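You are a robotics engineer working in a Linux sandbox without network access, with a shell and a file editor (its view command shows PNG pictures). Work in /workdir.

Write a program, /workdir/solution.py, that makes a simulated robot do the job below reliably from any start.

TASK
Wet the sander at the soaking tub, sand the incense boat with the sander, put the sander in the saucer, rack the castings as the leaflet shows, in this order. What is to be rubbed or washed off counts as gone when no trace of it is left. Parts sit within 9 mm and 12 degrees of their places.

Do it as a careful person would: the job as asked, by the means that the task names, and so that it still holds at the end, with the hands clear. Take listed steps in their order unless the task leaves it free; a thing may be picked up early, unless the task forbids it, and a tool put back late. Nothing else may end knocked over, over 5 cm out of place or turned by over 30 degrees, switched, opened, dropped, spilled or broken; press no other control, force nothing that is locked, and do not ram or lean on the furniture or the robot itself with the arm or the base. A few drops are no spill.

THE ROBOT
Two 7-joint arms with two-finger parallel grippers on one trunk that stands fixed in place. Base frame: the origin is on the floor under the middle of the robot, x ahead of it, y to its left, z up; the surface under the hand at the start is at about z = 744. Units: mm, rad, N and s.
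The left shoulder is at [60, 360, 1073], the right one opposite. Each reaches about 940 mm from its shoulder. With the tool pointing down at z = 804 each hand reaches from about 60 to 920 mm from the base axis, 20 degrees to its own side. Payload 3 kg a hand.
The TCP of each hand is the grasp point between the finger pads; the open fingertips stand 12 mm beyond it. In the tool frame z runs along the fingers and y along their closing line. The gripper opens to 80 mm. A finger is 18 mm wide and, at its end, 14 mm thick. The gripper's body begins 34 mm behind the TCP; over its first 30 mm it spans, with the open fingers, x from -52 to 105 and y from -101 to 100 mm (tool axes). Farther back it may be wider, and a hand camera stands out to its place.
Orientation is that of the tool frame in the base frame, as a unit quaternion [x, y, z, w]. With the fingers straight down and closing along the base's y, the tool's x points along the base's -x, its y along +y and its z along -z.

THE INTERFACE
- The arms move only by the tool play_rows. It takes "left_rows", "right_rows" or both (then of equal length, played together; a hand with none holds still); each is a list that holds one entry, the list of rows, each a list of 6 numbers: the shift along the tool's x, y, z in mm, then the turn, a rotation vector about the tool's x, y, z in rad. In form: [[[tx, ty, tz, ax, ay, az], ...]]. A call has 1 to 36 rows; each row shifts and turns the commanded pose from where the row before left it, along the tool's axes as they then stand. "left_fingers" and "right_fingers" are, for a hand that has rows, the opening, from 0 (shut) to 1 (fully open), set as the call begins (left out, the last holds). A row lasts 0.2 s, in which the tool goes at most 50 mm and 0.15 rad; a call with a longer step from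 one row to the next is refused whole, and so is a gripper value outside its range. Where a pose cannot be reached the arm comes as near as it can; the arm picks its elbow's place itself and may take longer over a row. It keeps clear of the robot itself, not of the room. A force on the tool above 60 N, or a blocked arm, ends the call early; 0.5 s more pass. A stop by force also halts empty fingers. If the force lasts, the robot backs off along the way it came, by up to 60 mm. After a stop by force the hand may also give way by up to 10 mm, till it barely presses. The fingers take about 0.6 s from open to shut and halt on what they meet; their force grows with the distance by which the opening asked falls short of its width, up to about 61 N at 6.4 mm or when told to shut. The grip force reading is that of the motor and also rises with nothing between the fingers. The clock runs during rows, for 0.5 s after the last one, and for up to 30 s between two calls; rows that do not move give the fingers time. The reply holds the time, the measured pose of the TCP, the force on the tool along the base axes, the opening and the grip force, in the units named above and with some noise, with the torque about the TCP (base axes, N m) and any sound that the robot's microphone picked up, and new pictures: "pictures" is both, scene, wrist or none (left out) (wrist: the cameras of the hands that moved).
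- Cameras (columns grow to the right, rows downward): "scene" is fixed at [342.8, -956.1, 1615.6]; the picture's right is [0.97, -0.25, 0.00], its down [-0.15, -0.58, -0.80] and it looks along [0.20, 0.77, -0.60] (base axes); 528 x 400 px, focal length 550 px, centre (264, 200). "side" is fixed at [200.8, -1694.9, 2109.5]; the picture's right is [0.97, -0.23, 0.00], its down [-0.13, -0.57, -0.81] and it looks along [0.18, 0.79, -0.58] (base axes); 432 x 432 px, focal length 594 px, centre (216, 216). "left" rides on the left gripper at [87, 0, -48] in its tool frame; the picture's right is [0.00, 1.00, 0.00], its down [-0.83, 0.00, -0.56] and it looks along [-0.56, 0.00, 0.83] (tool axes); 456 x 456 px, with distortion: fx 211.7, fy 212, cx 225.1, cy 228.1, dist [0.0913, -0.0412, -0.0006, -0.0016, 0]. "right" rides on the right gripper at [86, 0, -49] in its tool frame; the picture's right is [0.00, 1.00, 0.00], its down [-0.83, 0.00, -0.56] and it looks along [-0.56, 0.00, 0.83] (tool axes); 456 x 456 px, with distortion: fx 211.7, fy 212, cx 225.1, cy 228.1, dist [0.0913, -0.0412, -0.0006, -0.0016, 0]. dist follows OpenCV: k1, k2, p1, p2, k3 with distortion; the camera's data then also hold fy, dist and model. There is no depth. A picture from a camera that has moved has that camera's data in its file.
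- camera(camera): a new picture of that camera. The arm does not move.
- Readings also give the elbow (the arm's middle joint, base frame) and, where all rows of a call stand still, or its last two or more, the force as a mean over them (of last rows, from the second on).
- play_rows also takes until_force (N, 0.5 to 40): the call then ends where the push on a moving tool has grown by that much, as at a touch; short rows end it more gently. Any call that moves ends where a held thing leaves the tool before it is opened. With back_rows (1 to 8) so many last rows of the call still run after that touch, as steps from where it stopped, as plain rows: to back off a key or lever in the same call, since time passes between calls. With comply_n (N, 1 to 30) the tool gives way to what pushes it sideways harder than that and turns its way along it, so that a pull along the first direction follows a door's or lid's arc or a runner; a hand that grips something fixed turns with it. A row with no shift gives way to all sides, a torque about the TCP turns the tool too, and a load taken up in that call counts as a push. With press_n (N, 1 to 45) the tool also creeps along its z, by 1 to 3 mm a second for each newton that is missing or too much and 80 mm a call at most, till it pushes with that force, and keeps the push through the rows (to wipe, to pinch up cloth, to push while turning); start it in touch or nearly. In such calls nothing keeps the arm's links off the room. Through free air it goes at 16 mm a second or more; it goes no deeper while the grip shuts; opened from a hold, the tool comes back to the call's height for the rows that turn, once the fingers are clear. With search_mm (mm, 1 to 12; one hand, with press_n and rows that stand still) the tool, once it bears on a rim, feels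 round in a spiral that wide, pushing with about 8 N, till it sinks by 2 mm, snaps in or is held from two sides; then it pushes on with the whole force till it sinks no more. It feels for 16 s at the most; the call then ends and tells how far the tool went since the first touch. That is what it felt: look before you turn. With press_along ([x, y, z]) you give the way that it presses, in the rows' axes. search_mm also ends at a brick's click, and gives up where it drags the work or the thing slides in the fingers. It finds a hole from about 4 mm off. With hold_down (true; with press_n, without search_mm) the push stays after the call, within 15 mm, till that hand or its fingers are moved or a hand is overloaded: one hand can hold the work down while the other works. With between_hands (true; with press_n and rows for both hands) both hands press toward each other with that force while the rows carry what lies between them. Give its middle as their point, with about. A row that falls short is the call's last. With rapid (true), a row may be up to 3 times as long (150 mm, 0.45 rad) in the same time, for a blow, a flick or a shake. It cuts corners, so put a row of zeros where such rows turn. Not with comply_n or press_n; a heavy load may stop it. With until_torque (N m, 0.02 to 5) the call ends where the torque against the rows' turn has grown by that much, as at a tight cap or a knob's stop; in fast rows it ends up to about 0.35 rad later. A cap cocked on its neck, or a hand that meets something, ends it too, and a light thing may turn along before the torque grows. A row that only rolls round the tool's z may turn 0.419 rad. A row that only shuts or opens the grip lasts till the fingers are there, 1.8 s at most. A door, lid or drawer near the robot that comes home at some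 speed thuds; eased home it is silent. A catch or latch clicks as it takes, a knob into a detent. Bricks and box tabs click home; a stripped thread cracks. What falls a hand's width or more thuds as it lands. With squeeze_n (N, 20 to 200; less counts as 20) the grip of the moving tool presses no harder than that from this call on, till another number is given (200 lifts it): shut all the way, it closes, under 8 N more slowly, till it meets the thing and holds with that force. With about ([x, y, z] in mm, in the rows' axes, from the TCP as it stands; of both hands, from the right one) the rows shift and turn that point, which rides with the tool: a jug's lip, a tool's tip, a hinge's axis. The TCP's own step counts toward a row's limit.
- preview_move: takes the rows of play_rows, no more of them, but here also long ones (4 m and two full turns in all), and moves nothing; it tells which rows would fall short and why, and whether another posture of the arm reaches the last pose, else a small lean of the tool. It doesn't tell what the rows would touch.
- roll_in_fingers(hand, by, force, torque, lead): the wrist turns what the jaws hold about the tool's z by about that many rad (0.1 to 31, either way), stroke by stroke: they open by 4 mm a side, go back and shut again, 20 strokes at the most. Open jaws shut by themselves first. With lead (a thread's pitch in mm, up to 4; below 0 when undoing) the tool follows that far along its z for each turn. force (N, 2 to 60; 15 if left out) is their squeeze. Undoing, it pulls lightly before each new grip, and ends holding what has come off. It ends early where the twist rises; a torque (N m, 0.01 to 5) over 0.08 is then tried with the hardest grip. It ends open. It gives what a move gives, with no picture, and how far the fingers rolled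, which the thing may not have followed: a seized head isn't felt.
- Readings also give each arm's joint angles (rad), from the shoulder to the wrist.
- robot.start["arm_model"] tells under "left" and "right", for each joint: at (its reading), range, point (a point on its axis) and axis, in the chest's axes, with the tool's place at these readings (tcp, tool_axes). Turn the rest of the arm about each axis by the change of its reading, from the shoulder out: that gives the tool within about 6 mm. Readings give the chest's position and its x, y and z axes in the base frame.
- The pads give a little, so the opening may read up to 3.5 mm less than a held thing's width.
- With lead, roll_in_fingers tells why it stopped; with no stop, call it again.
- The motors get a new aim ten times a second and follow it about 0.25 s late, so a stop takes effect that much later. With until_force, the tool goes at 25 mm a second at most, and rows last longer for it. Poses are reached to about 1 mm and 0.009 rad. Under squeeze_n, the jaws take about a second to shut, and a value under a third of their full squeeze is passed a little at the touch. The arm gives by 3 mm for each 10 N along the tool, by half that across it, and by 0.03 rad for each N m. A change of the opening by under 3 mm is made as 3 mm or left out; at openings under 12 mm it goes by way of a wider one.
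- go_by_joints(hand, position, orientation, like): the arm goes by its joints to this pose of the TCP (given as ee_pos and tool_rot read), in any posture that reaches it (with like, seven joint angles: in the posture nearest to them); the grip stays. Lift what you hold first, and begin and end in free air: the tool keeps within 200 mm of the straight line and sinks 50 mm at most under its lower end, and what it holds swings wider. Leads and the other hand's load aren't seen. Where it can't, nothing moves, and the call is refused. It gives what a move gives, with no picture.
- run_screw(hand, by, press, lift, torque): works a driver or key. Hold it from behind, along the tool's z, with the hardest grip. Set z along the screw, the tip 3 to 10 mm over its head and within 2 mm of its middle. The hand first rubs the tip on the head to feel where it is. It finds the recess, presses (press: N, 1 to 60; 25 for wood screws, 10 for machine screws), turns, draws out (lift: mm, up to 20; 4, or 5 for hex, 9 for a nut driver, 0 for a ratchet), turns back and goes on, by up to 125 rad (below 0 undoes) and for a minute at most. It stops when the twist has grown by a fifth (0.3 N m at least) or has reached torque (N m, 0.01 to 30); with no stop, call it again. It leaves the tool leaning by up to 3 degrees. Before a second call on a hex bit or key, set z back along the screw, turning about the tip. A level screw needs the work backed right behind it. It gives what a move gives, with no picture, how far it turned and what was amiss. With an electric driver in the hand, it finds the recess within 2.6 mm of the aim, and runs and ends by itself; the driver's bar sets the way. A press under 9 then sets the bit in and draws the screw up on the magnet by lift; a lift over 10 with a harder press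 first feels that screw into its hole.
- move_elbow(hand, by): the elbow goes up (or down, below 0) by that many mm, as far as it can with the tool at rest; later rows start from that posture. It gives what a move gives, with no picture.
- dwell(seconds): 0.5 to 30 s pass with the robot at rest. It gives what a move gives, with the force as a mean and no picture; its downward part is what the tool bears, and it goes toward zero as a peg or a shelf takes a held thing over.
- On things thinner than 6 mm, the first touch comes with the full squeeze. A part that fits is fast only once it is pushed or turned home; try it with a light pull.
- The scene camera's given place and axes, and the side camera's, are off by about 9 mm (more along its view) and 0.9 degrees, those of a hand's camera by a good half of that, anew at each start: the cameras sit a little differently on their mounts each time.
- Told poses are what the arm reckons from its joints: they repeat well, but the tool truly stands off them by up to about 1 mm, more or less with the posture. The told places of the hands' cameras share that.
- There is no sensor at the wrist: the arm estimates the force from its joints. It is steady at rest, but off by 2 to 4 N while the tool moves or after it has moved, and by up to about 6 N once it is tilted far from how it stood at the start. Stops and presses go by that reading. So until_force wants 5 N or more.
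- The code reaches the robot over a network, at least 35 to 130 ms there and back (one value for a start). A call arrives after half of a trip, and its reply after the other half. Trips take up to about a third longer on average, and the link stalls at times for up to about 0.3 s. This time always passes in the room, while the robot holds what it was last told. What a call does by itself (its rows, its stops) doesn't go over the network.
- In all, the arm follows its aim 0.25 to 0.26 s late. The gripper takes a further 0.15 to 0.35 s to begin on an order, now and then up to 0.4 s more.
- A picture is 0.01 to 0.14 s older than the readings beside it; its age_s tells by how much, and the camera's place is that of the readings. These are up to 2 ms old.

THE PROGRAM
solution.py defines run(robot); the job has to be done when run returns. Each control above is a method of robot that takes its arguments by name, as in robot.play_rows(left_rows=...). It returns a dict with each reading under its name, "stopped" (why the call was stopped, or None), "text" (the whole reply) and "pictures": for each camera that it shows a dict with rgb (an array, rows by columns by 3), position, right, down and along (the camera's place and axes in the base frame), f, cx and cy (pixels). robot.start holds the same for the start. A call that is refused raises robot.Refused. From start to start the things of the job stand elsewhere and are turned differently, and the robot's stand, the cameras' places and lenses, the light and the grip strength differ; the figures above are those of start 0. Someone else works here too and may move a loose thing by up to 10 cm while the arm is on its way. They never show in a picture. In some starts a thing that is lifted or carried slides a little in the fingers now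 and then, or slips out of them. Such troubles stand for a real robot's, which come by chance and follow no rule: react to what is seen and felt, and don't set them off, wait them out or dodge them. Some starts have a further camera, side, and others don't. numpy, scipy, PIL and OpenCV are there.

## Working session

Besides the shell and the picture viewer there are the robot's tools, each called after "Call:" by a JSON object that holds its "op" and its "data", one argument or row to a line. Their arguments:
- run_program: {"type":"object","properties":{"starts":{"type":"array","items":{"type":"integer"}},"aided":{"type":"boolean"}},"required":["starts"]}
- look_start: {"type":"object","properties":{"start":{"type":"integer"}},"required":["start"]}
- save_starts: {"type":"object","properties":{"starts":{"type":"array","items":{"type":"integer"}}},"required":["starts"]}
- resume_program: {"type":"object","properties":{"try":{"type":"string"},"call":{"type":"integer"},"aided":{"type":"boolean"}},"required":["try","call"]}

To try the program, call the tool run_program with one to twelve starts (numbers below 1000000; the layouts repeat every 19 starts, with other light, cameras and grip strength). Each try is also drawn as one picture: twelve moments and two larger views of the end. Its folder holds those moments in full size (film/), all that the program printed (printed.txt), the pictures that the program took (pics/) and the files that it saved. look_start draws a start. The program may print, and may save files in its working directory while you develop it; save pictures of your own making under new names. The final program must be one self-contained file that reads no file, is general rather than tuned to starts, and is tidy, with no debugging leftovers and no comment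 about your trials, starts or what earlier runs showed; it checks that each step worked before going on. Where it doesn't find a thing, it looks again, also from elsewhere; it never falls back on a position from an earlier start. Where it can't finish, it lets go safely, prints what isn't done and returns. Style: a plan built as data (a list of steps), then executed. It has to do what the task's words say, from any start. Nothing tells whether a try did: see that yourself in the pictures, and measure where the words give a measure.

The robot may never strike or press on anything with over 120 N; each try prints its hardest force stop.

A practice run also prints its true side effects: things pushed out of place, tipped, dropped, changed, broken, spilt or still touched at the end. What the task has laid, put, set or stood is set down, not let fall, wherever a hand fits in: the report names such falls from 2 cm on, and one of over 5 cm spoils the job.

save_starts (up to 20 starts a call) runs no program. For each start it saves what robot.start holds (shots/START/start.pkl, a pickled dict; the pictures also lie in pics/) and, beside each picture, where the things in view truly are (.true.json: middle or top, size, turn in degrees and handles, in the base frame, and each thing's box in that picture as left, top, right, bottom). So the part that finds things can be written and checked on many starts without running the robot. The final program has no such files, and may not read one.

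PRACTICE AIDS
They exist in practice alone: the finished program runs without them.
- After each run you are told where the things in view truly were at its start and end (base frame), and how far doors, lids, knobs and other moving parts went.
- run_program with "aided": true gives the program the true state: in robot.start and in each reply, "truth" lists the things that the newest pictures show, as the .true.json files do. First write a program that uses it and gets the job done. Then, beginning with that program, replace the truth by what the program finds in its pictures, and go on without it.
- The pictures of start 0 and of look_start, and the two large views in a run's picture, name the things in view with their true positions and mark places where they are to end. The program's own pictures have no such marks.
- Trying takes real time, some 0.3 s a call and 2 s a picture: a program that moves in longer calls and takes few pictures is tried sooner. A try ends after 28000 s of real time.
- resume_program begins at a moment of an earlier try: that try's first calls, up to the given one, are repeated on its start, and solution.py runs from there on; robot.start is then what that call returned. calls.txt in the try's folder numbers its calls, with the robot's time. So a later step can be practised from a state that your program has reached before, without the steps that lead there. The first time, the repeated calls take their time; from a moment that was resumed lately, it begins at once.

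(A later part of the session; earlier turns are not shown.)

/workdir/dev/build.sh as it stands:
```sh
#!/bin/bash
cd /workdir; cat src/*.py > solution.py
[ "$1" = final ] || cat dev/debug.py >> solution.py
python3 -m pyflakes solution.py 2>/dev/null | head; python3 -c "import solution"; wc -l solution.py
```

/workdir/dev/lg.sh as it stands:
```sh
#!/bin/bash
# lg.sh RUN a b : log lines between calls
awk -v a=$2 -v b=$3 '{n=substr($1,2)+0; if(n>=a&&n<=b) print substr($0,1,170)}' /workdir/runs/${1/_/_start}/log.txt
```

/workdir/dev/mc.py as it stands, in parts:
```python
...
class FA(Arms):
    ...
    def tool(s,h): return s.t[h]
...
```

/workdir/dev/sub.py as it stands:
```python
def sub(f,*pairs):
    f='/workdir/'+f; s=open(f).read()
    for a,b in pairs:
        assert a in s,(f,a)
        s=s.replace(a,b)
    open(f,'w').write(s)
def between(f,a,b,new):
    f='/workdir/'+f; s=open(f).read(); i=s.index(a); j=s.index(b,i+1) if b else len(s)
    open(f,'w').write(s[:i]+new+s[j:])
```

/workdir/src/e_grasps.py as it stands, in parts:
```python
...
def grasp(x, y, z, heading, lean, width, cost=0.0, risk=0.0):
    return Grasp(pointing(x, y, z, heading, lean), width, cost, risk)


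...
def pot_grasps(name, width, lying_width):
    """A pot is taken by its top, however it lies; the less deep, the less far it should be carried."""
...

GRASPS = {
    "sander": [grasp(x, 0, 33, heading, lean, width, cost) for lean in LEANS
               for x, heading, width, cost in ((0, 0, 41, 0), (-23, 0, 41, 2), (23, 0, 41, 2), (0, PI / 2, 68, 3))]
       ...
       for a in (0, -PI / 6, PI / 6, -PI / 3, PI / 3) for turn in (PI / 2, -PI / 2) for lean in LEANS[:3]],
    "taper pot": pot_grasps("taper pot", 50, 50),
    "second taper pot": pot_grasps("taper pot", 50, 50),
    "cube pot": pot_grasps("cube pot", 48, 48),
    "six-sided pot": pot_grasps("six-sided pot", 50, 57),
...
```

```bash
cd /workdir; python3 - <<'E'
import sys; sys.path.insert(0,'dev')
from sub import sub
sub('src/e_grasps.py',('''GRASPS = {
    "sander": [grasp(x''','''def askew(grasps):
    """Leaves out the grasps that lay the pads square on a round wall, where they can cling."""
    return [g for g in grasps if abs(g.tool[2, 1]) > 0.5 or abs(g.tool[2, 0] * g.tool[2, 2]) > 0.1]


GRASPS = {
    "sander": [grasp(x'''),('''    "taper pot": pot_grasps("taper pot", 50, 50),
    "second taper pot": pot_grasps("taper pot", 50, 50),
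''','''    **dict.fromkeys(("taper pot", "second taper pot"), askew(pot_grasps("taper pot", 50, 50))),
'''))
E
dev/build.sh; export OMP_NUM_THREADS=1 OPENBLAS_NUM_THREADS=1; sed -n 1,200p dev/mc.py | cut -c1-220
```

```text
1894 solution.py
# logic-only Monte Carlo of the planner
from lib import *
import traceback
L=pickle.load(open('/workdir/dev/layouts.pkl','rb'))
def fm(f,n=None):
    p=middle(n,f) if n else f[:3,3]
    t=tilt_of(f)/DEG
    return f"({p[0]:.0f},{p[1]:.0f},{yaw_of(f)/DEG if t<45 else math.atan2(f[1,2],f[0,2])/DEG:.0f}{'' if t<1 else f' T{t:.0f}'})"
def wl(t): return round(math.acos(np.clip(-t[2,2],-1,1))/DEG)
def layout(s):
    P=dict(L[s][0]); tub=P['tub']
    d=(P['taper pot']+P['second taper pot'])[:2,3]/2-tub[:2,3]; psi=math.atan2(d[1],d[0])
    if 'leaflet' in P: psi=yaw_of(P['leaflet'])+PI/2
    elif abs(psi)>.5: psi=yaw_of(P['drainer'])+PI/2
    T=pose(*tub[:3,3],psi)
    P.setdefault('leaflet',T@pose(285,-255,0,-PI/2))
    return P,T
class R:
    class Refused(Exception): pass
    start={'t':0}
class FA(Arms):
    def __init__(s): s.robot=R; s.readings={'t':0}; s.t={h:PARKED[h] for h in HANDS}
    def tool(s,h): return s.t[h]
    def play(s,*a,**k): pass
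    def wound_up(s,h): return False
    def feel(s,h,t,**k): s.t[h]=t; return False
    def move(s,h,*w,**k): s.t[h]=w[-1]
class Sim(Job):
    def __init__(s,lay,seed,moves,slips):
        Job.__init__(s,R); s.arms=FA(); P,s.T=layout(lay); B=s.bench; B.places.update(P); B.level=P['tub'][2,3]; B.mark_border()
        s.rng=np.random.default_rng(seed*100+lay); s.out=[]; s.nt=s.ns=0
        s.moves=set(s.rng.integers(0,12,moves)); s.slips=set(s.rng.integers(0,12,slips))
    def survey(s): pass
    def check(s):
        for n in SEATS: s.put(n)
    def travel(s,h,t,alone=True):
        if alone: s.arms.t[OTHER[h]]=PARKED[OTHER[h]]
        if strain(h,t)==np.inf and posture(h,t)[0]>ARM_LENGTH: raise Setback('reach')
        s.arms.t[h]=t
    def park(s,h): s.arms.t[h]=PARKED[h]
    def observe(s,*a): pass
    def recover(s): pass
    def ontable(s,n,f):
        q=apply(inverse(s.T)@f,SHAPES[n].solids[0].points); return q[:,0].min()>-180 and q[:,1].max()<190 and q[:,1].min()>-660
    def disturb(s,name):
        B=s.bench
        n=name if name in('sander','boat') and s.rng.random()<.6 else s.rng.choice(['drainer','saucer'])
        on=[o for o in CARRIED if o in B.places and B.under(B.places[o][:3,3])[0]==n]
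        if on or n not in B.places: return
        for _ in range(30):
            a,d=s.rng.uniform(0,2*PI),s.rng.uniform(50,100); f=pose(d*math.cos(a),d*math.sin(a))@B.places[n]
            pts=apply(f,np.vstack([np.linspace(p,q,8) for p,q in zip(SHAPES[n].solids[0].points,np.roll(SHAPES[n].solids[0].points,1,0))]))
            if s.ontable(n,f) and B.room(n)(pts)>8 and math.dist(f[:2,3],B.places['tub'][:2,3])>160:
                B.places[n]=f; s.out.append(f'MOVED {n}{fm(f)}'); raise Setback('moved')
    def take(s,h,n,g):
        s.nt+=1; B=s.bench; s.travel(h,B.places[n]@g.tool)
        if s.nt-1 in s.moves: s.disturb(n)
        c=B.costs([B.places[n]],[g],n)[0,HANDS.index(h),0]
        if c==np.inf: s.out.append('nofit'); return False
        s.out.append(f'{n[:4]}:{h[0]} w{g.width:.0f} l{wl(B.places[n]@g.tool)} c{c:.0f}')
        s.loads[h]=Load(n,g); del B.places[n]; s.arms.readings['t']+=25; return True
    def set_down(s,h,t):
        s.ns+=1; B=s.bench; n,g=s.loads.pop(h); a=s.arms.t[h]; s.travel(h,t@g.tool); s.arms.readings['t']+=25
        if s.ns-1 in s.slips:
            for _ in range(200):
                p=a[:3,3]+s.rng.random()*(t[:3,3]-a[:3,3])+s.rng.normal(0,20,3); base,z=B.under(p)
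                rest=RESTS[n][s.rng.choice([0,1,1,1,2]) if n in POTS else s.rng.choice([0,0,1,2,3,4]) if n=='sander' else 0]
                f=pose(p[0],p[1],z,s.rng.uniform(0,2*PI))@rest
                pts=apply(f,outline_points(n)); pts=np.vstack([pts,(pts+middle(n,f))/2])
                if s.ontable(n,f) and B.room(n)(pts)>1 and B.room(n)(middle(n,f)[None])>15: break
            else: f=t
            B.places[n]=f; s.out.append(f'SLIP {fm(f,n)}{base or ""}'); raise Setback('slip')
        B.places[n]=t; s.out.append(f'>{fm(t,n)} l{wl(t@g.tool)} c{B.costs([t],[g],n)[0,HANDS.index(h),0]:.0f} |'); return True
    def drag(s,n,h,t,sh): s.bench.places[n]=sh@s.bench.places[n]; s.out.append(f'DRAG {fm(s.bench.places[n],n)}')
    def make_way(s,n,g): s.out.append('WAY'); Job.make_way(s,n,g)
    def sand_half(s,end):
        st=s.station; s.out.append(f'SAND {st.hand[0]}{fm(st.frame)}{wl(st.hold.tool)}/{wl(st.sanding.tool)} |'); del s.rough[end]; s.park(st.hand); s.arms.readings['t']+=100
def once(lay,seed,moves,slips,verbose):
    t=time.process_time(); j=Sim(lay,seed,moves,slips); ok=True
    for st in PLAN:
        for k in range(8):
            try: getattr(j,st.action.__name__)(*st.arguments); break
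            except Setback as e:
                if str(e) not in('moved','slip'): j.out.append(f'FAIL {st.words}: {e}'); ok=False; break
        if not ok: break
    print(lay,seed,'ok' if ok else 'FAILED',f'legs {j.ns} cpu {time.process_time()-t:.0f}',' '.join(j.out) if verbose else '' if ok else ' '.join(j.out[-7:]),flush=True)
    if not ok: pickle.dump((j.bench.places,j.bench.level,j.bench.border,{h:(l.name,tuple(l.grasp)) for h,l in j.loads.items()}),open(f'/tmp/fail_{lay}_{seed}.pkl','wb'))
    return j
if __name__=='__main__':
    seed,moves,slips,v=map(int,sys.argv[1:5])
    for lay in map(int,sys.argv[5:]) if sys.argv[5:] else range(19): once(lay,seed,moves,slips,v)
```

```bash
cd /workdir; export OMP_NUM_THREADS=1 OPENBLAS_NUM_THREADS=1; (python3 dev/mc.py 0 0 0 0 > /tmp/mc0.txt; python3 dev/mc.py 1 1 3 0 > /tmp/mc1.txt; python3 dev/mc.py 3 1 3 0 > /tmp/mc3.txt) & (python3 dev/mc.py 2 1 3 0 > /tmp/mc2.txt; python3 dev/mc.py 4 1 3 0 > /tmp/mc4.txt) ; wait; for i in 0 1 2 3 4; do awk '{printf "%s:%s/%s ",$1,$3=="ok"?"":"FAIL",$5}' /tmp/mc$i.txt; echo; done; grep -h FAILED /tmp/mc[0-4].txt | cut -c1-400
```

```text
Still running in the background as job /tmp/bash_jobs.1000/98846cf8e449 (pid 11044).
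```

```bash
for i in 0 1 2 3 4; do awk '{printf "%s:%s/%s ",$1,$3=="ok"?"":"FAIL",$5}' /tmp/mc$i.txt; echo; done; grep -h FAILED /tmp/mc[0-4].txt | cut -c1-400
```

```text
0:/12 1:/10 2:/12 3:/13 4:/9 5:/11 6:/10 7:/9 8:/12 9:/11 10:/9 11:/9 12:/13 13:/10 14:/9 15:/12 16:/9 17:/9 18:/11 
0:/16 1:/16 2:/13 3:/16 4:/13 5:/16 6:/15 7:/16 8:/17 9:/16 10:/11 11:/13 12:/14 13:/14 14:/13 15:/16 16:/15 17:/13 18:/16 
0:/16 1:/14 2:/13 3:/17 4:/14 5:/14 6:/15 7:/12 8:/16 9:/14 10:/13 11:/12 12:/16 13:/15 14:/12 15:/15 16:/15 17:/14 18:/16 
0:/17 1:/13 2:/15 3:/15 4:/14 5:/12 6:/13 7:/13 8:/15 9:/14 10:/17 11:/12 
0:/17 1:/16 2:/14 3:/16 4:/12 5:/12 6:/14 7:/13 8:/14 9:/15 10:/16 11:/13 12:/15 13:/13 14:/12 15:/15 16:/13 17:/14 18:/16 
```

```bash
cd /workdir; dev/build.sh
```

```text
1894 solution.py
```

Call:
{"op": "run_program", "data": {
  "starts": [76,77,78,79,80,81,82,83,84,85,86,91]
}}

```text
start 76: the program ran to its end; ended at 939 s after 372 calls; force stops 0; side effects: none; picture: runs/067_start76/film.png
truly, at the start (base frame, mm): sander middle [524.0, 30.0, 764.0], turned 71.0 degrees; soaking tub middle [572.0, 300.0, 786.0], turned 105.0 degrees; incense boat middle [634.0, 92.0, 754.0], turned 9.0 degrees; saucer top [539.0, -162.0, 748.0], turned 110.0 degrees; peg drainer middle [733.0, -136.0, 780.0], turned -83.0 degrees; taper pot middle [644.0, 266.0, 782.0], turned 105.0 degrees; taper pot middle [606.0, 373.0, 782.0], turned 105.0 degrees; cube pot middle [499.0, 334.0, 770.0], turned 105.0 degrees; six-sided pot middle [538.0, 228.0, 775.0], turned 105.0 degrees; saucer middle [539.0, -162.0, 752.0], turned -70.0 degrees; liner flask middle [734.0, -426.0, 798.0], turned -79.0 degrees
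truly, at the end (base frame, mm): sander middle [540.0, -165.0, 768.0], turned 110.0 degrees; soaking tub middle [572.0, 300.0, 786.0], turned 105.0 degrees; incense boat middle [685.0, -96.0, 767.0], turned -84.0 degrees; saucer top [539.0, -162.0, 748.0], turned 110.0 degrees; peg drainer middle [733.0, -136.0, 780.0], turned -83.0 degrees; taper pot middle [789.0, -217.0, 796.0], turned 38.0 degrees; taper pot middle [768.0, -44.0, 796.0], turned 40.0 degrees; cube pot middle [779.0, -130.0, 784.0], turned -83.0 degrees; six-sided pot middle [703.0, -228.0, 789.0], turned 37.0 degrees
[372] The job is done.

start 77: the program ran to its end; ended at 897 s after 359 calls; force stops 0; side effects: none; picture: runs/067_start77/film.png
truly, at the start (base frame, mm): sander middle [493.0, -41.0, 764.0], turned 56.0 degrees; soaking tub middle [569.0, 205.0, 786.0], turned 92.0 degrees; incense boat middle [624.0, -93.0, 754.0], turned -26.0 degrees; saucer top [479.0, -272.0, 748.0], turned 89.0 degrees; peg drainer middle [668.0, -370.0, 780.0], turned 2.0 degrees; taper pot middle [632.0, 155.0, 782.0], turned 92.0 degrees; taper pot middle [619.0, 267.0, 782.0], turned 92.0 degrees; cube pot middle [507.0, 254.0, 770.0], turned 92.0 degrees; six-sided pot middle [520.0, 142.0, 775.0], turned 92.0 degrees; saucer middle [479.0, -272.0, 752.0], turned -91.0 degrees; liner flask middle [616.0, -552.0, 798.0], turned -88.0 degrees
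truly, at the end (base frame, mm): sander middle [479.0, -271.0, 768.0], turned 88.0 degrees; soaking tub middle [569.0, 205.0, 786.0], turned 92.0 degrees; incense boat middle [625.0, -413.0, 767.0], turned 1.0 degrees; saucer top [480.0, -272.0, 748.0], turned 89.0 degrees; peg drainer middle [668.0, -370.0, 780.0], turned 2.0 degrees; taper pot middle [580.0, -324.0, 796.0], turned -3.0 degrees; taper pot middle [755.0, -320.0, 796.0], turned 79.0 degrees; cube pot middle [666.0, -324.0, 784.0], turned -88.0 degrees; six-sided pot middle [758.0, -408.0, 789.0], turned 122.0 degrees; saucer middle [480.0, -272.0, 752.0], turned -91.0 degrees; soap holder middle [513.0, -615.0, 756.0], turned -88.0 degrees
[359] The job is done.

start 78: the program ran to its end; ended at 1082 s after 454 calls; force stops 0; side effects: none; picture: runs/067_start78/film.png
truly, at the start (base frame, mm): sander middle [552.0, 19.0, 766.0], turned 152.0 degrees; soaking tub middle [626.0, 256.0, 787.0], turned 100.0 degrees; incense boat middle [762.0, 40.0, 756.0], turned -122.0 degrees; saucer top [561.0, -114.0, 749.0], turned -97.0 degrees; peg drainer middle [760.0, -237.0, 782.0], turned -88.0 degrees; taper pot middle [695.0, 215.0, 784.0], turned 100.0 degrees; taper pot middle [666.0, 325.0, 784.0], turned 100.0 degrees; cube pot middle [557.0, 297.0, 772.0], turned 100.0 degrees; six-sided pot middle [585.0, 187.0, 777.0], turned 100.0 degrees; saucer middle [561.0, -114.0, 754.0], turned 83.0 degrees; liner flask middle [776.0, -487.0, 800.0], turned -80.0 degrees
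truly, at the end (base frame, mm): sander middle [560.0, -113.0, 770.0], turned -97.0 degrees; soaking tub middle [626.0, 256.0, 787.0], turned 100.0 degrees; incense boat middle [716.0, -193.0, 769.0], turned -88.0 degrees; saucer top [562.0, -114.0, 749.0], turned -97.0 degrees; peg drainer middle [760.0, -237.0, 782.0], turned -88.0 degrees; taper pot middle [808.0, -322.0, 798.0], turned 28.0 degrees; taper pot middle [804.0, -148.0, 798.0], turned 60.0 degrees; cube pot middle [807.0, -236.0, 786.0], turned -88.0 degrees; six-sided pot middle [721.0, -326.0, 791.0], turned 31.0 degrees
[46] lay the boat ready: the right hand fell short: stopped in row 5 (right hand): the held thing left the tool; the commanded pose is now the measured one
[73] lay the boat ready: the left hand met something on its way down to the boat
[171] sand the incense boat: the right hand fell short: stopped in row 5 (right hand): the held thing left the tool; the commanded pose is now the measured one
[454] The job is done.

start 79: the program ran to its end; ended at 1126 s after 455 calls; force stops 0; side effects: none; picture: runs/067_start79/film.png
truly, at the start (base frame, mm): sander middle [635.0, -34.0, 751.0], turned 174.0 degrees; soaking tub middle [730.0, 202.0, 773.0], turned 99.0 degrees; incense boat middle [807.0, -55.0, 741.0], turned 34.0 degrees; saucer top [646.0, -235.0, 735.0], turned 86.0 degrees; peg drainer middle [833.0, -339.0, 767.0], turned -91.0 degrees; taper pot middle [799.0, 161.0, 769.0], turned 99.0 degrees; taper pot middle [772.0, 271.0, 769.0], turned 99.0 degrees; cube pot middle [662.0, 244.0, 757.0], turned 99.0 degrees; six-sided pot middle [689.0, 134.0, 762.0], turned 99.0 degrees; saucer middle [646.0, -235.0, 739.0], turned -94.0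 degrees; liner flask middle [789.0, -565.0, 785.0], turned -86.0 degrees
truly, at the end (base frame, mm): sander middle [647.0, -236.0, 755.0], turned 86.0 degrees; soaking tub middle [730.0, 202.0, 773.0], turned 99.0 degrees; incense boat middle [793.0, -294.0, 754.0], turned -91.0 degrees; saucer top [646.0, -235.0, 735.0], turned 86.0 degrees; peg drainer middle [833.0, -339.0, 767.0], turned -91.0 degrees; taper pot middle [878.0, -427.0, 783.0], turned 125.0 degrees; taper pot middle [882.0, -254.0, 783.0], turned 22.0 degrees; cube pot middle [880.0, -341.0, 771.0], turned -91.0 degrees; six-sided pot middle [789.0, -427.0, 776.0], turned 29.0 degrees
[269] rack a taper pot: the left hand fell short: stopped in row 5 (left hand): the held thing left the tool; the commanded pose is now the measured one
[455] The job is done.

start 80: the program ran to its end; ended at 931 s after 361 calls; force stops 0; side effects: none; picture: runs/067_start80/film.png
truly, at the start (base frame, mm): sander middle [488.0, -177.0, 765.0], turned -151.0 degrees; soaking tub middle [616.0, 28.0, 786.0], turned 80.0 degrees; incense boat middle [610.0, -226.0, 755.0], turned 136.0 degrees; saucer top [379.0, -380.0, 748.0], turned 85.0 degrees; peg drainer middle [580.0, -460.0, 781.0], turned -107.0 degrees; taper pot middle [667.0, -33.0, 783.0], turned 80.0 degrees; taper pot middle [677.0, 80.0, 783.0], turned 80.0 degrees; cube pot middle [565.0, 90.0, 771.0], turned 80.0 degrees; six-sided pot middle [555.0, -23.0, 776.0], turned 80.0 degrees; saucer middle [379.0, -380.0, 753.0], turned -95.0 degrees; liner flask middle [472.0, -688.0, 799.0], turned -102.0 degrees; soap pump middle [551.0, -745.0, 807.0], turned -102.0 degrees
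truly, at the end (base frame, mm): sander middle [378.0, -382.0, 769.0], turned -96.0 degrees; soaking tub middle [616.0, 28.0, 786.0], turned 80.0 degrees; incense boat middle [554.0, -404.0, 768.0], turned -108.0 degrees; saucer top [379.0, -380.0, 748.0], turned 85.0 degrees; peg drainer middle [580.0, -460.0, 781.0], turned -107.0 degrees; taper pot middle [598.0, -558.0, 797.0], turned 43.0 degrees; taper pot middle [651.0, -390.0, 797.0], turned 54.0 degrees; cube pot middle [625.0, -474.0, 785.0], turned -18.0 degrees; six-sided pot middle [512.0, -532.0, 790.0], turned 132.0 degrees; saucer middle [379.0, -380.0, 753.0], turned -95.0 degrees; liner flask middle [472.0, -688.0, 799.0], turned -102.0 degrees
[127] sand the incense boat: the left hand fell short: stopped in row 20 (left hand): the held thing left the tool; the commanded pose is now the measured one
[361] The job is done.

start 81: the program ran to its end; ended at 1042 s after 420 calls; force stops 0; side effects: none; picture: runs/067_start81/film.png
truly, at the start (base frame, mm): sander middle [565.0, 79.0, 767.0], turned 59.0 degrees; soaking tub middle [587.0, 299.0, 788.0], turned 101.0 degrees; incense boat middle [727.0, 80.0, 757.0], turned 21.0 degrees; saucer top [537.0, -95.0, 750.0], turned 102.0 degrees; peg drainer middle [729.0, -179.0, 783.0], turned -92.0 degrees; taper pot middle [657.0, 261.0, 785.0], turned 101.0 degrees; taper pot middle [625.0, 370.0, 785.0], turned 101.0 degrees; cube pot middle [517.0, 337.0, 773.0], turned 101.0 degrees; six-sided pot middle [549.0, 229.0, 778.0], turned 101.0 degrees; saucer middle [537.0, -95.0, 755.0], turned -78.0 degrees; liner flask middle [741.0, -425.0, 801.0], turned -81.0 degrees
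truly, at the end (base frame, mm): sander middle [538.0, -96.0, 771.0], turned 103.0 degrees; soaking tub middle [587.0, 299.0, 788.0], turned 101.0 degrees; incense boat middle [689.0, -133.0, 770.0], turned -93.0 degrees; saucer top [537.0, -95.0, 750.0], turned 102.0 degrees; peg drainer middle [729.0, -179.0, 783.0], turned -92.0 degrees; taper pot middle [772.0, -267.0, 799.0], turned 33.0 degrees; taper pot middle [779.0, -93.0, 799.0], turned 11.0 degrees; cube pot middle [776.0, -181.0, 787.0], turned -2.0 degrees; six-sided pot middle [685.0, -266.0, 792.0], turned 28.0 degrees
[420] The job is done.

start 82: the program ran to its end; ended at 1003 s after 396 calls; force stops 0; side effects: none; picture: runs/067_start82/film.png
truly, at the start (base frame, mm): sander middle [595.0, 23.0, 769.0], turned 112.0 degrees; soaking tub middle [540.0, 289.0, 790.0], turned 99.0 degrees; incense boat middle [723.0, 54.0, 759.0], turned -98.0 degrees; saucer top [548.0, -144.0, 752.0], turned 101.0 degrees; peg drainer middle [727.0, -172.0, 785.0], turned -75.0 degrees; taper pot middle [608.0, 247.0, 787.0], turned 99.0 degrees; taper pot middle [582.0, 357.0, 787.0], turned 99.0 degrees; cube pot middle [472.0, 331.0, 775.0], turned 99.0 degrees; six-sided pot middle [498.0, 221.0, 780.0], turned 99.0 degrees; saucer middle [548.0, -144.0, 757.0], turned -79.0 degrees; liner flask middle [719.0, -437.0, 803.0], turned -78.0 degrees
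truly, at the end (base frame, mm): sander middle [549.0, -145.0, 773.0], turned 102.0 degrees; soaking tub middle [540.0, 289.0, 790.0], turned 99.0 degrees; incense boat middle [674.0, -140.0, 772.0], turned -75.0 degrees; saucer top [549.0, -144.0, 752.0], turned 101.0 degrees; peg drainer middle [727.0, -172.0, 785.0], turned -75.0 degrees; taper pot middle [793.0, -248.0, 801.0], turned 60.0 degrees; taper pot middle [750.0, -75.0, 801.0], turned 32.0 degrees; cube pot middle [772.0, -160.0, 789.0], turned 15.0 degrees; six-sided pot middle [710.0, -269.0, 794.0], turned 47.0 degrees
[396] The job is done.

start 83: the program ran to its end; ended at 880 s after 342 calls; force stops 0; side effects: none; picture: runs/067_start83/film.png
truly, at the start (base frame, mm): sander middle [624.0, -167.0, 770.0], turned 178.0 degrees; soaking tub middle [591.0, 129.0, 791.0], turned 91.0 degrees; incense boat middle [561.0, -72.0, 760.0], turned -176.0 degrees; saucer top [487.0, -340.0, 753.0], turned 80.0 degrees; peg drainer middle [656.0, -405.0, 786.0], turned -88.0 degrees; taper pot middle [653.0, 78.0, 788.0], turned 91.0 degrees; taper pot middle [642.0, 191.0, 788.0], turned 91.0 degrees; cube pot middle [529.0, 180.0, 776.0], turned 91.0 degrees; six-sided pot middle [540.0, 67.0, 781.0], turned 91.0 degrees; saucer middle [487.0, -340.0, 758.0], turned -100.0 degrees; liner flask middle [622.0, -629.0, 804.0], turned -89.0 degrees
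truly, at the end (base frame, mm): sander middle [487.0, -340.0, 774.0], turned -100.0 degrees; soaking tub middle [591.0, 129.0, 791.0], turned 91.0 degrees; incense boat middle [614.0, -361.0, 773.0], turned -89.0 degrees; saucer top [486.0, -341.0, 753.0], turned 80.0 degrees; peg drainer middle [656.0, -405.0, 786.0], turned -88.0 degrees; taper pot middle [707.0, -493.0, 802.0], turned 69.0 degrees; taper pot middle [700.0, -316.0, 802.0], turned 98.0 degrees; cube pot middle [703.0, -404.0, 790.0], turned 2.0 degrees; six-sided pot middle [619.0, -493.0, 795.0], turned 31.0 degrees; saucer middle [486.0, -341.0, 758.0], turned -100.0 degrees
[342] The job is done.

start 84: the program ran to its end; ended at 1070 s after 436 calls; force stops 0; side effects: none; picture: runs/067_start84/film.png
truly, at the start (base frame, mm): sander middle [613.0, -123.0, 765.0], turned -157.0 degrees; soaking tub middle [724.0, 94.0, 786.0], turned 84.0 degrees; incense boat middle [746.0, -174.0, 755.0], turned -31.0 degrees; saucer top [595.0, -301.0, 748.0], turned 90.0 degrees; peg drainer middle [753.0, -395.0, 781.0], turned -103.0 degrees; taper pot middle [780.0, 36.0, 783.0], turned 84.0 degrees; taper pot middle [782.0, 150.0, 783.0], turned 84.0 degrees; cube pot middle [669.0, 152.0, 771.0], turned 84.0 degrees; six-sided pot middle [666.0, 39.0, 776.0], turned 84.0 degrees; saucer middle [595.0, -301.0, 753.0], turned -90.0 degrees; liner flask middle [664.0, -662.0, 799.0], turned -96.0 degrees
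truly, at the end (base frame, mm): sander middle [595.0, -302.0, 769.0], turned 91.0 degrees; soaking tub middle [724.0, 94.0, 786.0], turned 84.0 degrees; incense boat middle [723.0, -342.0, 768.0], turned -104.0 degrees; saucer top [595.0, -301.0, 748.0], turned 90.0 degrees; peg drainer middle [753.0, -396.0, 781.0], turned -103.0 degrees; taper pot middle [779.0, -491.0, 797.0], turned 41.0 degrees; taper pot middle [820.0, -320.0, 797.0], turned 32.0 degrees; cube pot middle [800.0, -406.0, 785.0], turned -13.0 degrees; six-sided pot middle [693.0, -472.0, 790.0], turned 16.0 degrees
[436] The job is done.

start 85: the program ran to its end; ended at 987 s after 393 calls; force stops 0; side effects: none; picture: runs/067_start85/film.png
truly, at the start (base frame, mm): sander middle [582.0, -214.0, 761.0], turned -21.0 degrees; soaking tub middle [686.0, 30.0, 783.0], turned 87.0 degrees; incense boat middle [737.0, -295.0, 751.0], turned -3.0 degrees; saucer top [536.0, -358.0, 745.0], turned 87.0 degrees; peg drainer middle [703.0, -482.0, 777.0], turned -97.0 degrees; taper pot middle [744.0, -24.0, 779.0], turned 87.0 degrees; taper pot middle [741.0, 89.0, 779.0], turned 87.0 degrees; cube pot middle [628.0, 85.0, 767.0], turned 87.0 degrees; six-sided pot middle [631.0, -28.0, 772.0], turned 87.0 degrees; saucer middle [536.0, -358.0, 749.0], turned -93.0 degrees
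truly, at the end (base frame, mm): sander middle [536.0, -360.0, 765.0], turned -94.0 degrees; soaking tub middle [686.0, 30.0, 783.0], turned 87.0 degrees; incense boat middle [668.0, -432.0, 764.0], turned -97.0 degrees; saucer top [537.0, -359.0, 745.0], turned 87.0 degrees; peg drainer middle [703.0, -482.0, 777.0], turned -97.0 degrees; taper pot middle [738.0, -575.0, 793.0], turned 165.0 degrees; taper pot middle [761.0, -401.0, 793.0], turned 85.0 degrees; cube pot middle [750.0, -489.0, 781.0], turned -7.0 degrees; six-sided pot middle [651.0, -564.0, 786.0], turned 23.0 degrees; saucer middle [537.0, -359.0, 749.0], turned -93.0 degrees
[393] The job is done.

start 86: the program ran to its end; ended at 2197 s after 660 calls; force stops 0; side effects: none; picture: runs/067_start86/film.png
truly, at the start (base frame, mm): sander middle [473.0, -95.0, 750.0], turned 178.0 degrees; soaking tub middle [526.0, 217.0, 772.0], turned 105.0 degrees; incense boat middle [584.0, -40.0, 740.0], turned 57.0 degrees; saucer top [521.0, -339.0, 734.0], turned 99.0 degrees; peg drainer middle [680.0, -251.0, 766.0], turned -71.0 degrees; taper pot middle [598.0, 183.0, 768.0], turned 105.0 degrees; taper pot middle [559.0, 290.0, 768.0], turned 105.0 degrees; cube pot middle [453.0, 251.0, 756.0], turned 105.0 degrees; six-sided pot middle [492.0, 145.0, 761.0], turned 105.0 degrees; saucer middle [521.0, -339.0, 738.0], turned -81.0 degrees
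truly, at the end (base frame, mm): sander middle [215.0, -78.0, 67.0], turned -159.0 degrees; soaking tub middle [526.0, 217.0, 772.0], turned 105.0 degrees; incense boat middle [585.0, -81.0, 740.0], turned -135.0 degrees; saucer top [521.0, -339.0, 734.0], turned 99.0 degrees; peg drainer middle [680.0, -251.0, 766.0], turned -71.0 degrees; taper pot middle [599.0, 183.0, 768.0], turned 105.0 degrees; taper pot middle [560.0, 289.0, 768.0], turned 105.0 degrees; cube pot middle [453.0, 251.0, 756.0], turned 105.0 degrees; six-sided pot middle [492.0, 145.0, 761.0], turned 105.0 degrees; saucer middle [521.0, -339.0, 738.0], turned -81.0 degrees
[154] sand the incense boat: the right hand fell short: stopped in row 20 (right hand): the held thing left the tool; the commanded pose is now the measured one
[247] sand the incense boat: the sander is nowhere to be seen
[258] sand the incense boat: the right hand fell short: out of reach
[321] sand the incense boat: the sander is nowhere to be seen
[382] sand the incense boat: the sander is nowhere to be seen
[435] sand the incense boat: the sander is nowhere to be seen
[478] sand the incense boat: the sander is nowhere to be seen
[531] sand the incense boat: the sander is nowhere to be seen
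[591] sand the incense boat: the sander is nowhere to be seen
[650] sand the incense boat: the sander is nowhere to be seen
[660] Not done: sand the incense boat; put the sander in the saucer; rack the incense boat; rack a taper pot; rack the other taper pot; rack the cube pot; rack the six-sided pot; check that all is in its place

start 91: the program ran to its end; ended at 1055 s after 434 calls; force stops 0; side effects: none; picture: runs/067_start91/film.png
truly, at the start (base frame, mm): sander middle [602.0, -92.0, 764.0], turned -180.0 degrees; soaking tub middle [670.0, 196.0, 785.0], turned 94.0 degrees; incense boat middle [762.0, -45.0, 754.0], turned 113.0 degrees; saucer top [552.0, -199.0, 747.0], turned 104.0 degrees; peg drainer middle [734.0, -306.0, 780.0], turned -77.0 degrees; taper pot middle [735.0, 149.0, 782.0], turned 94.0 degrees; taper pot middle [717.0, 261.0, 782.0], turned 94.0 degrees; cube pot middle [605.0, 243.0, 770.0], turned 94.0 degrees; six-sided pot middle [623.0, 131.0, 775.0], turned 94.0 degrees; saucer middle [552.0, -199.0, 752.0], turned -76.0 degrees
truly, at the end (base frame, mm): sander middle [547.0, -203.0, 768.0], turned -73.0 degrees; soaking tub middle [670.0, 196.0, 785.0], turned 94.0 degrees; incense boat middle [684.0, -271.0, 767.0], turned -76.0 degrees; saucer top [546.0, -202.0, 747.0], turned 107.0 degrees; peg drainer middle [734.0, -306.0, 780.0], turned -77.0 degrees; taper pot middle [801.0, -380.0, 796.0], turned 30.0 degrees; taper pot middle [759.0, -210.0, 796.0], turned 63.0 degrees; cube pot middle [780.0, -296.0, 784.0], turned 14.0 degrees; six-sided pot middle [714.0, -401.0, 789.0], turned 42.0 degrees
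[45] wet the sander at the soaking tub: the right hand did not close on the sander as it should
[434] The job is done.
```

```bash
cd /workdir; dev/lg.sh 067_86 36 175 | grep -v "search\|in hand"; python3 dev/replay.py 067_86 146 160 | cut -c1-200; echo; dev/lg.sh 067_80 120 150 | grep -v "search"; python3 dev/replay.py 067_80 125 128 | cut -c1-200
```

```text
[37 t113] stock level 730.7 tub(525.8,217.6,730.7,177)0.82 leafl(853.8,50.4,730.7,-74)0.89 drain(680.9,-250.9,730.7,-71)0.82 sauce(521.4,-338.5,730.7,99)0.83 sande(473.8,
[37 t113] mounts [ 1.3 -4.4  1.4 -6.3  9.6  0.9] [-4.6 -0.1 -4.3  1.7 -4.2 -2.8]
[37 t113] station right (585.0,-80.4,730.7,-135) [-26, -14]
[37 t113] take right boat w56 z1 l0
[39 t134]   confirm boat True (583.5,-40.0,730.7,57) 0.9 
[44 t146]   took True 54.2
[44 t146] set down right (585.0,-80.4,730.7,45)
[50 t157]   lowered -0.6 [-0.3, 0.4, 3.2]
[55 t162]   confirm boat True (584.7,-80.3,730.7,45) 0.89 
[55 t162] take right sander w41 z-9 l14
[58 t170]   confirm sander True (473.2,-95.4,730.7,178) 0.82 
[63 t181]   took True 40.2
[65 t188]   confirm tub True (525.7,217.6,730.7,176) 0.61 
[70 t201] sand half 3
[77 t224] take left boat w56 z-2 l26
[80 t227]   confirm boat True (585.8,-79.8,730.7,45) 0.92 
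[85 t240]   took True 54.6
[118 t358]   confirm boat True (586.2,-79.7,730.7,44) 0.95 
[120 t363]   confirm boat True (585.3,-79.8,730.7,45) 0.91 
[120 t363] smooth True
[120 t363] sanded 3
[120 t363] take left boat w56 z1 l0
[123 t368]   confirm boat True (585.0,-80.4,730.7,44) 0.91 
[128 t380]   took True 54.2
[128 t380] set down left (585.0,-80.4,730.7,-135)
[135 t397]   lowered -0.3 [0.6, -1.2, 1.7]
[140 t402]   confirm boat True (585.5,-80.8,730.7,-135) 0.91 
[147 t420]   confirm tub True (525.7,217.6,730.7,174) 0.67 
[152 t434] sand half 0
[154 t440] STOP stopped in row 20 (right hand): the held thing left the tool; the commanded pose is now the measured one
[154 t440] PRINT sand the incense boat: the right hand fell short: stopped in row 20 (right hand): the held thing left the tool; the commanded pose is now the measured on
[171 t475]   inspect sander False False False False
146 move_elbow {'hand': 'right', 'by': 300}
147 camera {'camera': 'right'}
148 r 6 {} 422.7 [514.0, 211.0, 889.5] [1.1, 0.5, 0.1] 40.2   
149 r 22 {'l_force': 6} 427.7 [515.3, 212.3, 785.5] [1.3, 0.1, 0.3] 40.2   
150 r 12 {} 430.8 [515.0, 212.4, 785.0] [1.3, 0.5, 1.1] 40.2   
151 r 3 {} 432.1 [515.0, 212.6, 825.2] [0.6, 0.4, 0.2] 40.2   
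152 r 5 {} 433.8 [514.9, 212.6, 825.0] [0.6, 0.3, 0.3] 40.2   
153 r 3 {} 435.0 [514.5, 212.6, 876.1] [0.9, 0.4, -1.5] 40.2   
154 r 36 {} 439.7 [424.4, -100.9, 996.1] [0.3, 1.0, -0.2] 0.0 stopped in row 20 (right hand): the held thing left the tool; the commanded pose is now th ['heard: thud'] 
155 l 3 {} 441.0 [329.8, 430.3, 1120.0] [-0.1, -1.4, 1.9] 80.0  ['heard: thud'] 
156 l 4 {'fingers': 1.0} 442.4 [329.8, 430.3, 1120.0] [-0.1, -1.4, 1.8] 80.0   
157 l 4 {'fingers': 1.0} 443.9 [329.8, 430.3, 1120.0] [-0.1, -1.4, 1.8] 80.0   
158 r 3 {} 445.1 [424.3, -100.9, 996.2] [0.3, 0.9, 0.0] 0.0   
159 r 4 {'fingers': 0.19} 447.0 [424.3, -100.9, 996.2] [0.3, 0.9, 0.0] 14.8   
160 r 4 {'fingers': 1.0} 449.0 [424.3, -100.9, 996.2] [0.3, 0.8, 0.0] 79.6   

[121 t363]   confirm boat True (478.0,-289.4,745.7,89) 0.89 
[126 t375]   took True 6.2
[126 t375] set down left (476.5,-290.1,745.7,-90)
[127 t380] STOP stopped in row 20 (left hand): the held thing left the tool; the commanded pose is now the measured one
[127 t380] PRINT sand the incense boat: the left hand fell short: stopped in row 20 (left hand): the held thing left the tool; the commanded pose is now the measured one
[138 t401]   in hand sander  [-0.1, 0.2, 0.6] 0.2 
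[140 t406]   in hand sander  [0.6, -0.2, -0.3] 0.3 
[142 t410]   in hand sander  [-0.2, 0.1, 0.3] -0.3 
[145 t416]   in hand sander  [-0.4, -0.2, -0.2] -0.2 
[147 t420]   in hand sander  [0.6, -0.0, 0.1] 0.3 
[147 t420]   inspect boat True (430.5,-273.6,745.7,-180) 0.91 
[147 t420] take left boat w56 z1 l0
125 l 4 {'ueeze_n': 20, 'fingers': 0.0} 373.9 [464.2, -347.2, 769.3] [-0.3, 0.4, 1.5] 6.2   
126 l 2 {'ueeze_n': 200, 'fingers': 0.0} 375.1 [464.2, -347.2, 769.3] [-0.1, 0.3, 1.5] 6.2   
127 l 33 {} 379.7 [480.2, -275.5, 810.6] [-1.2, 0.5, 0.0] 0.0 stopped in row 20 (left hand): the held thing left the tool; the commanded pose is now the  
128 r 3 {} 380.9 [329.7, -429.8, 1119.7] [-1.0, -1.6, -0.3] 40.0   
```

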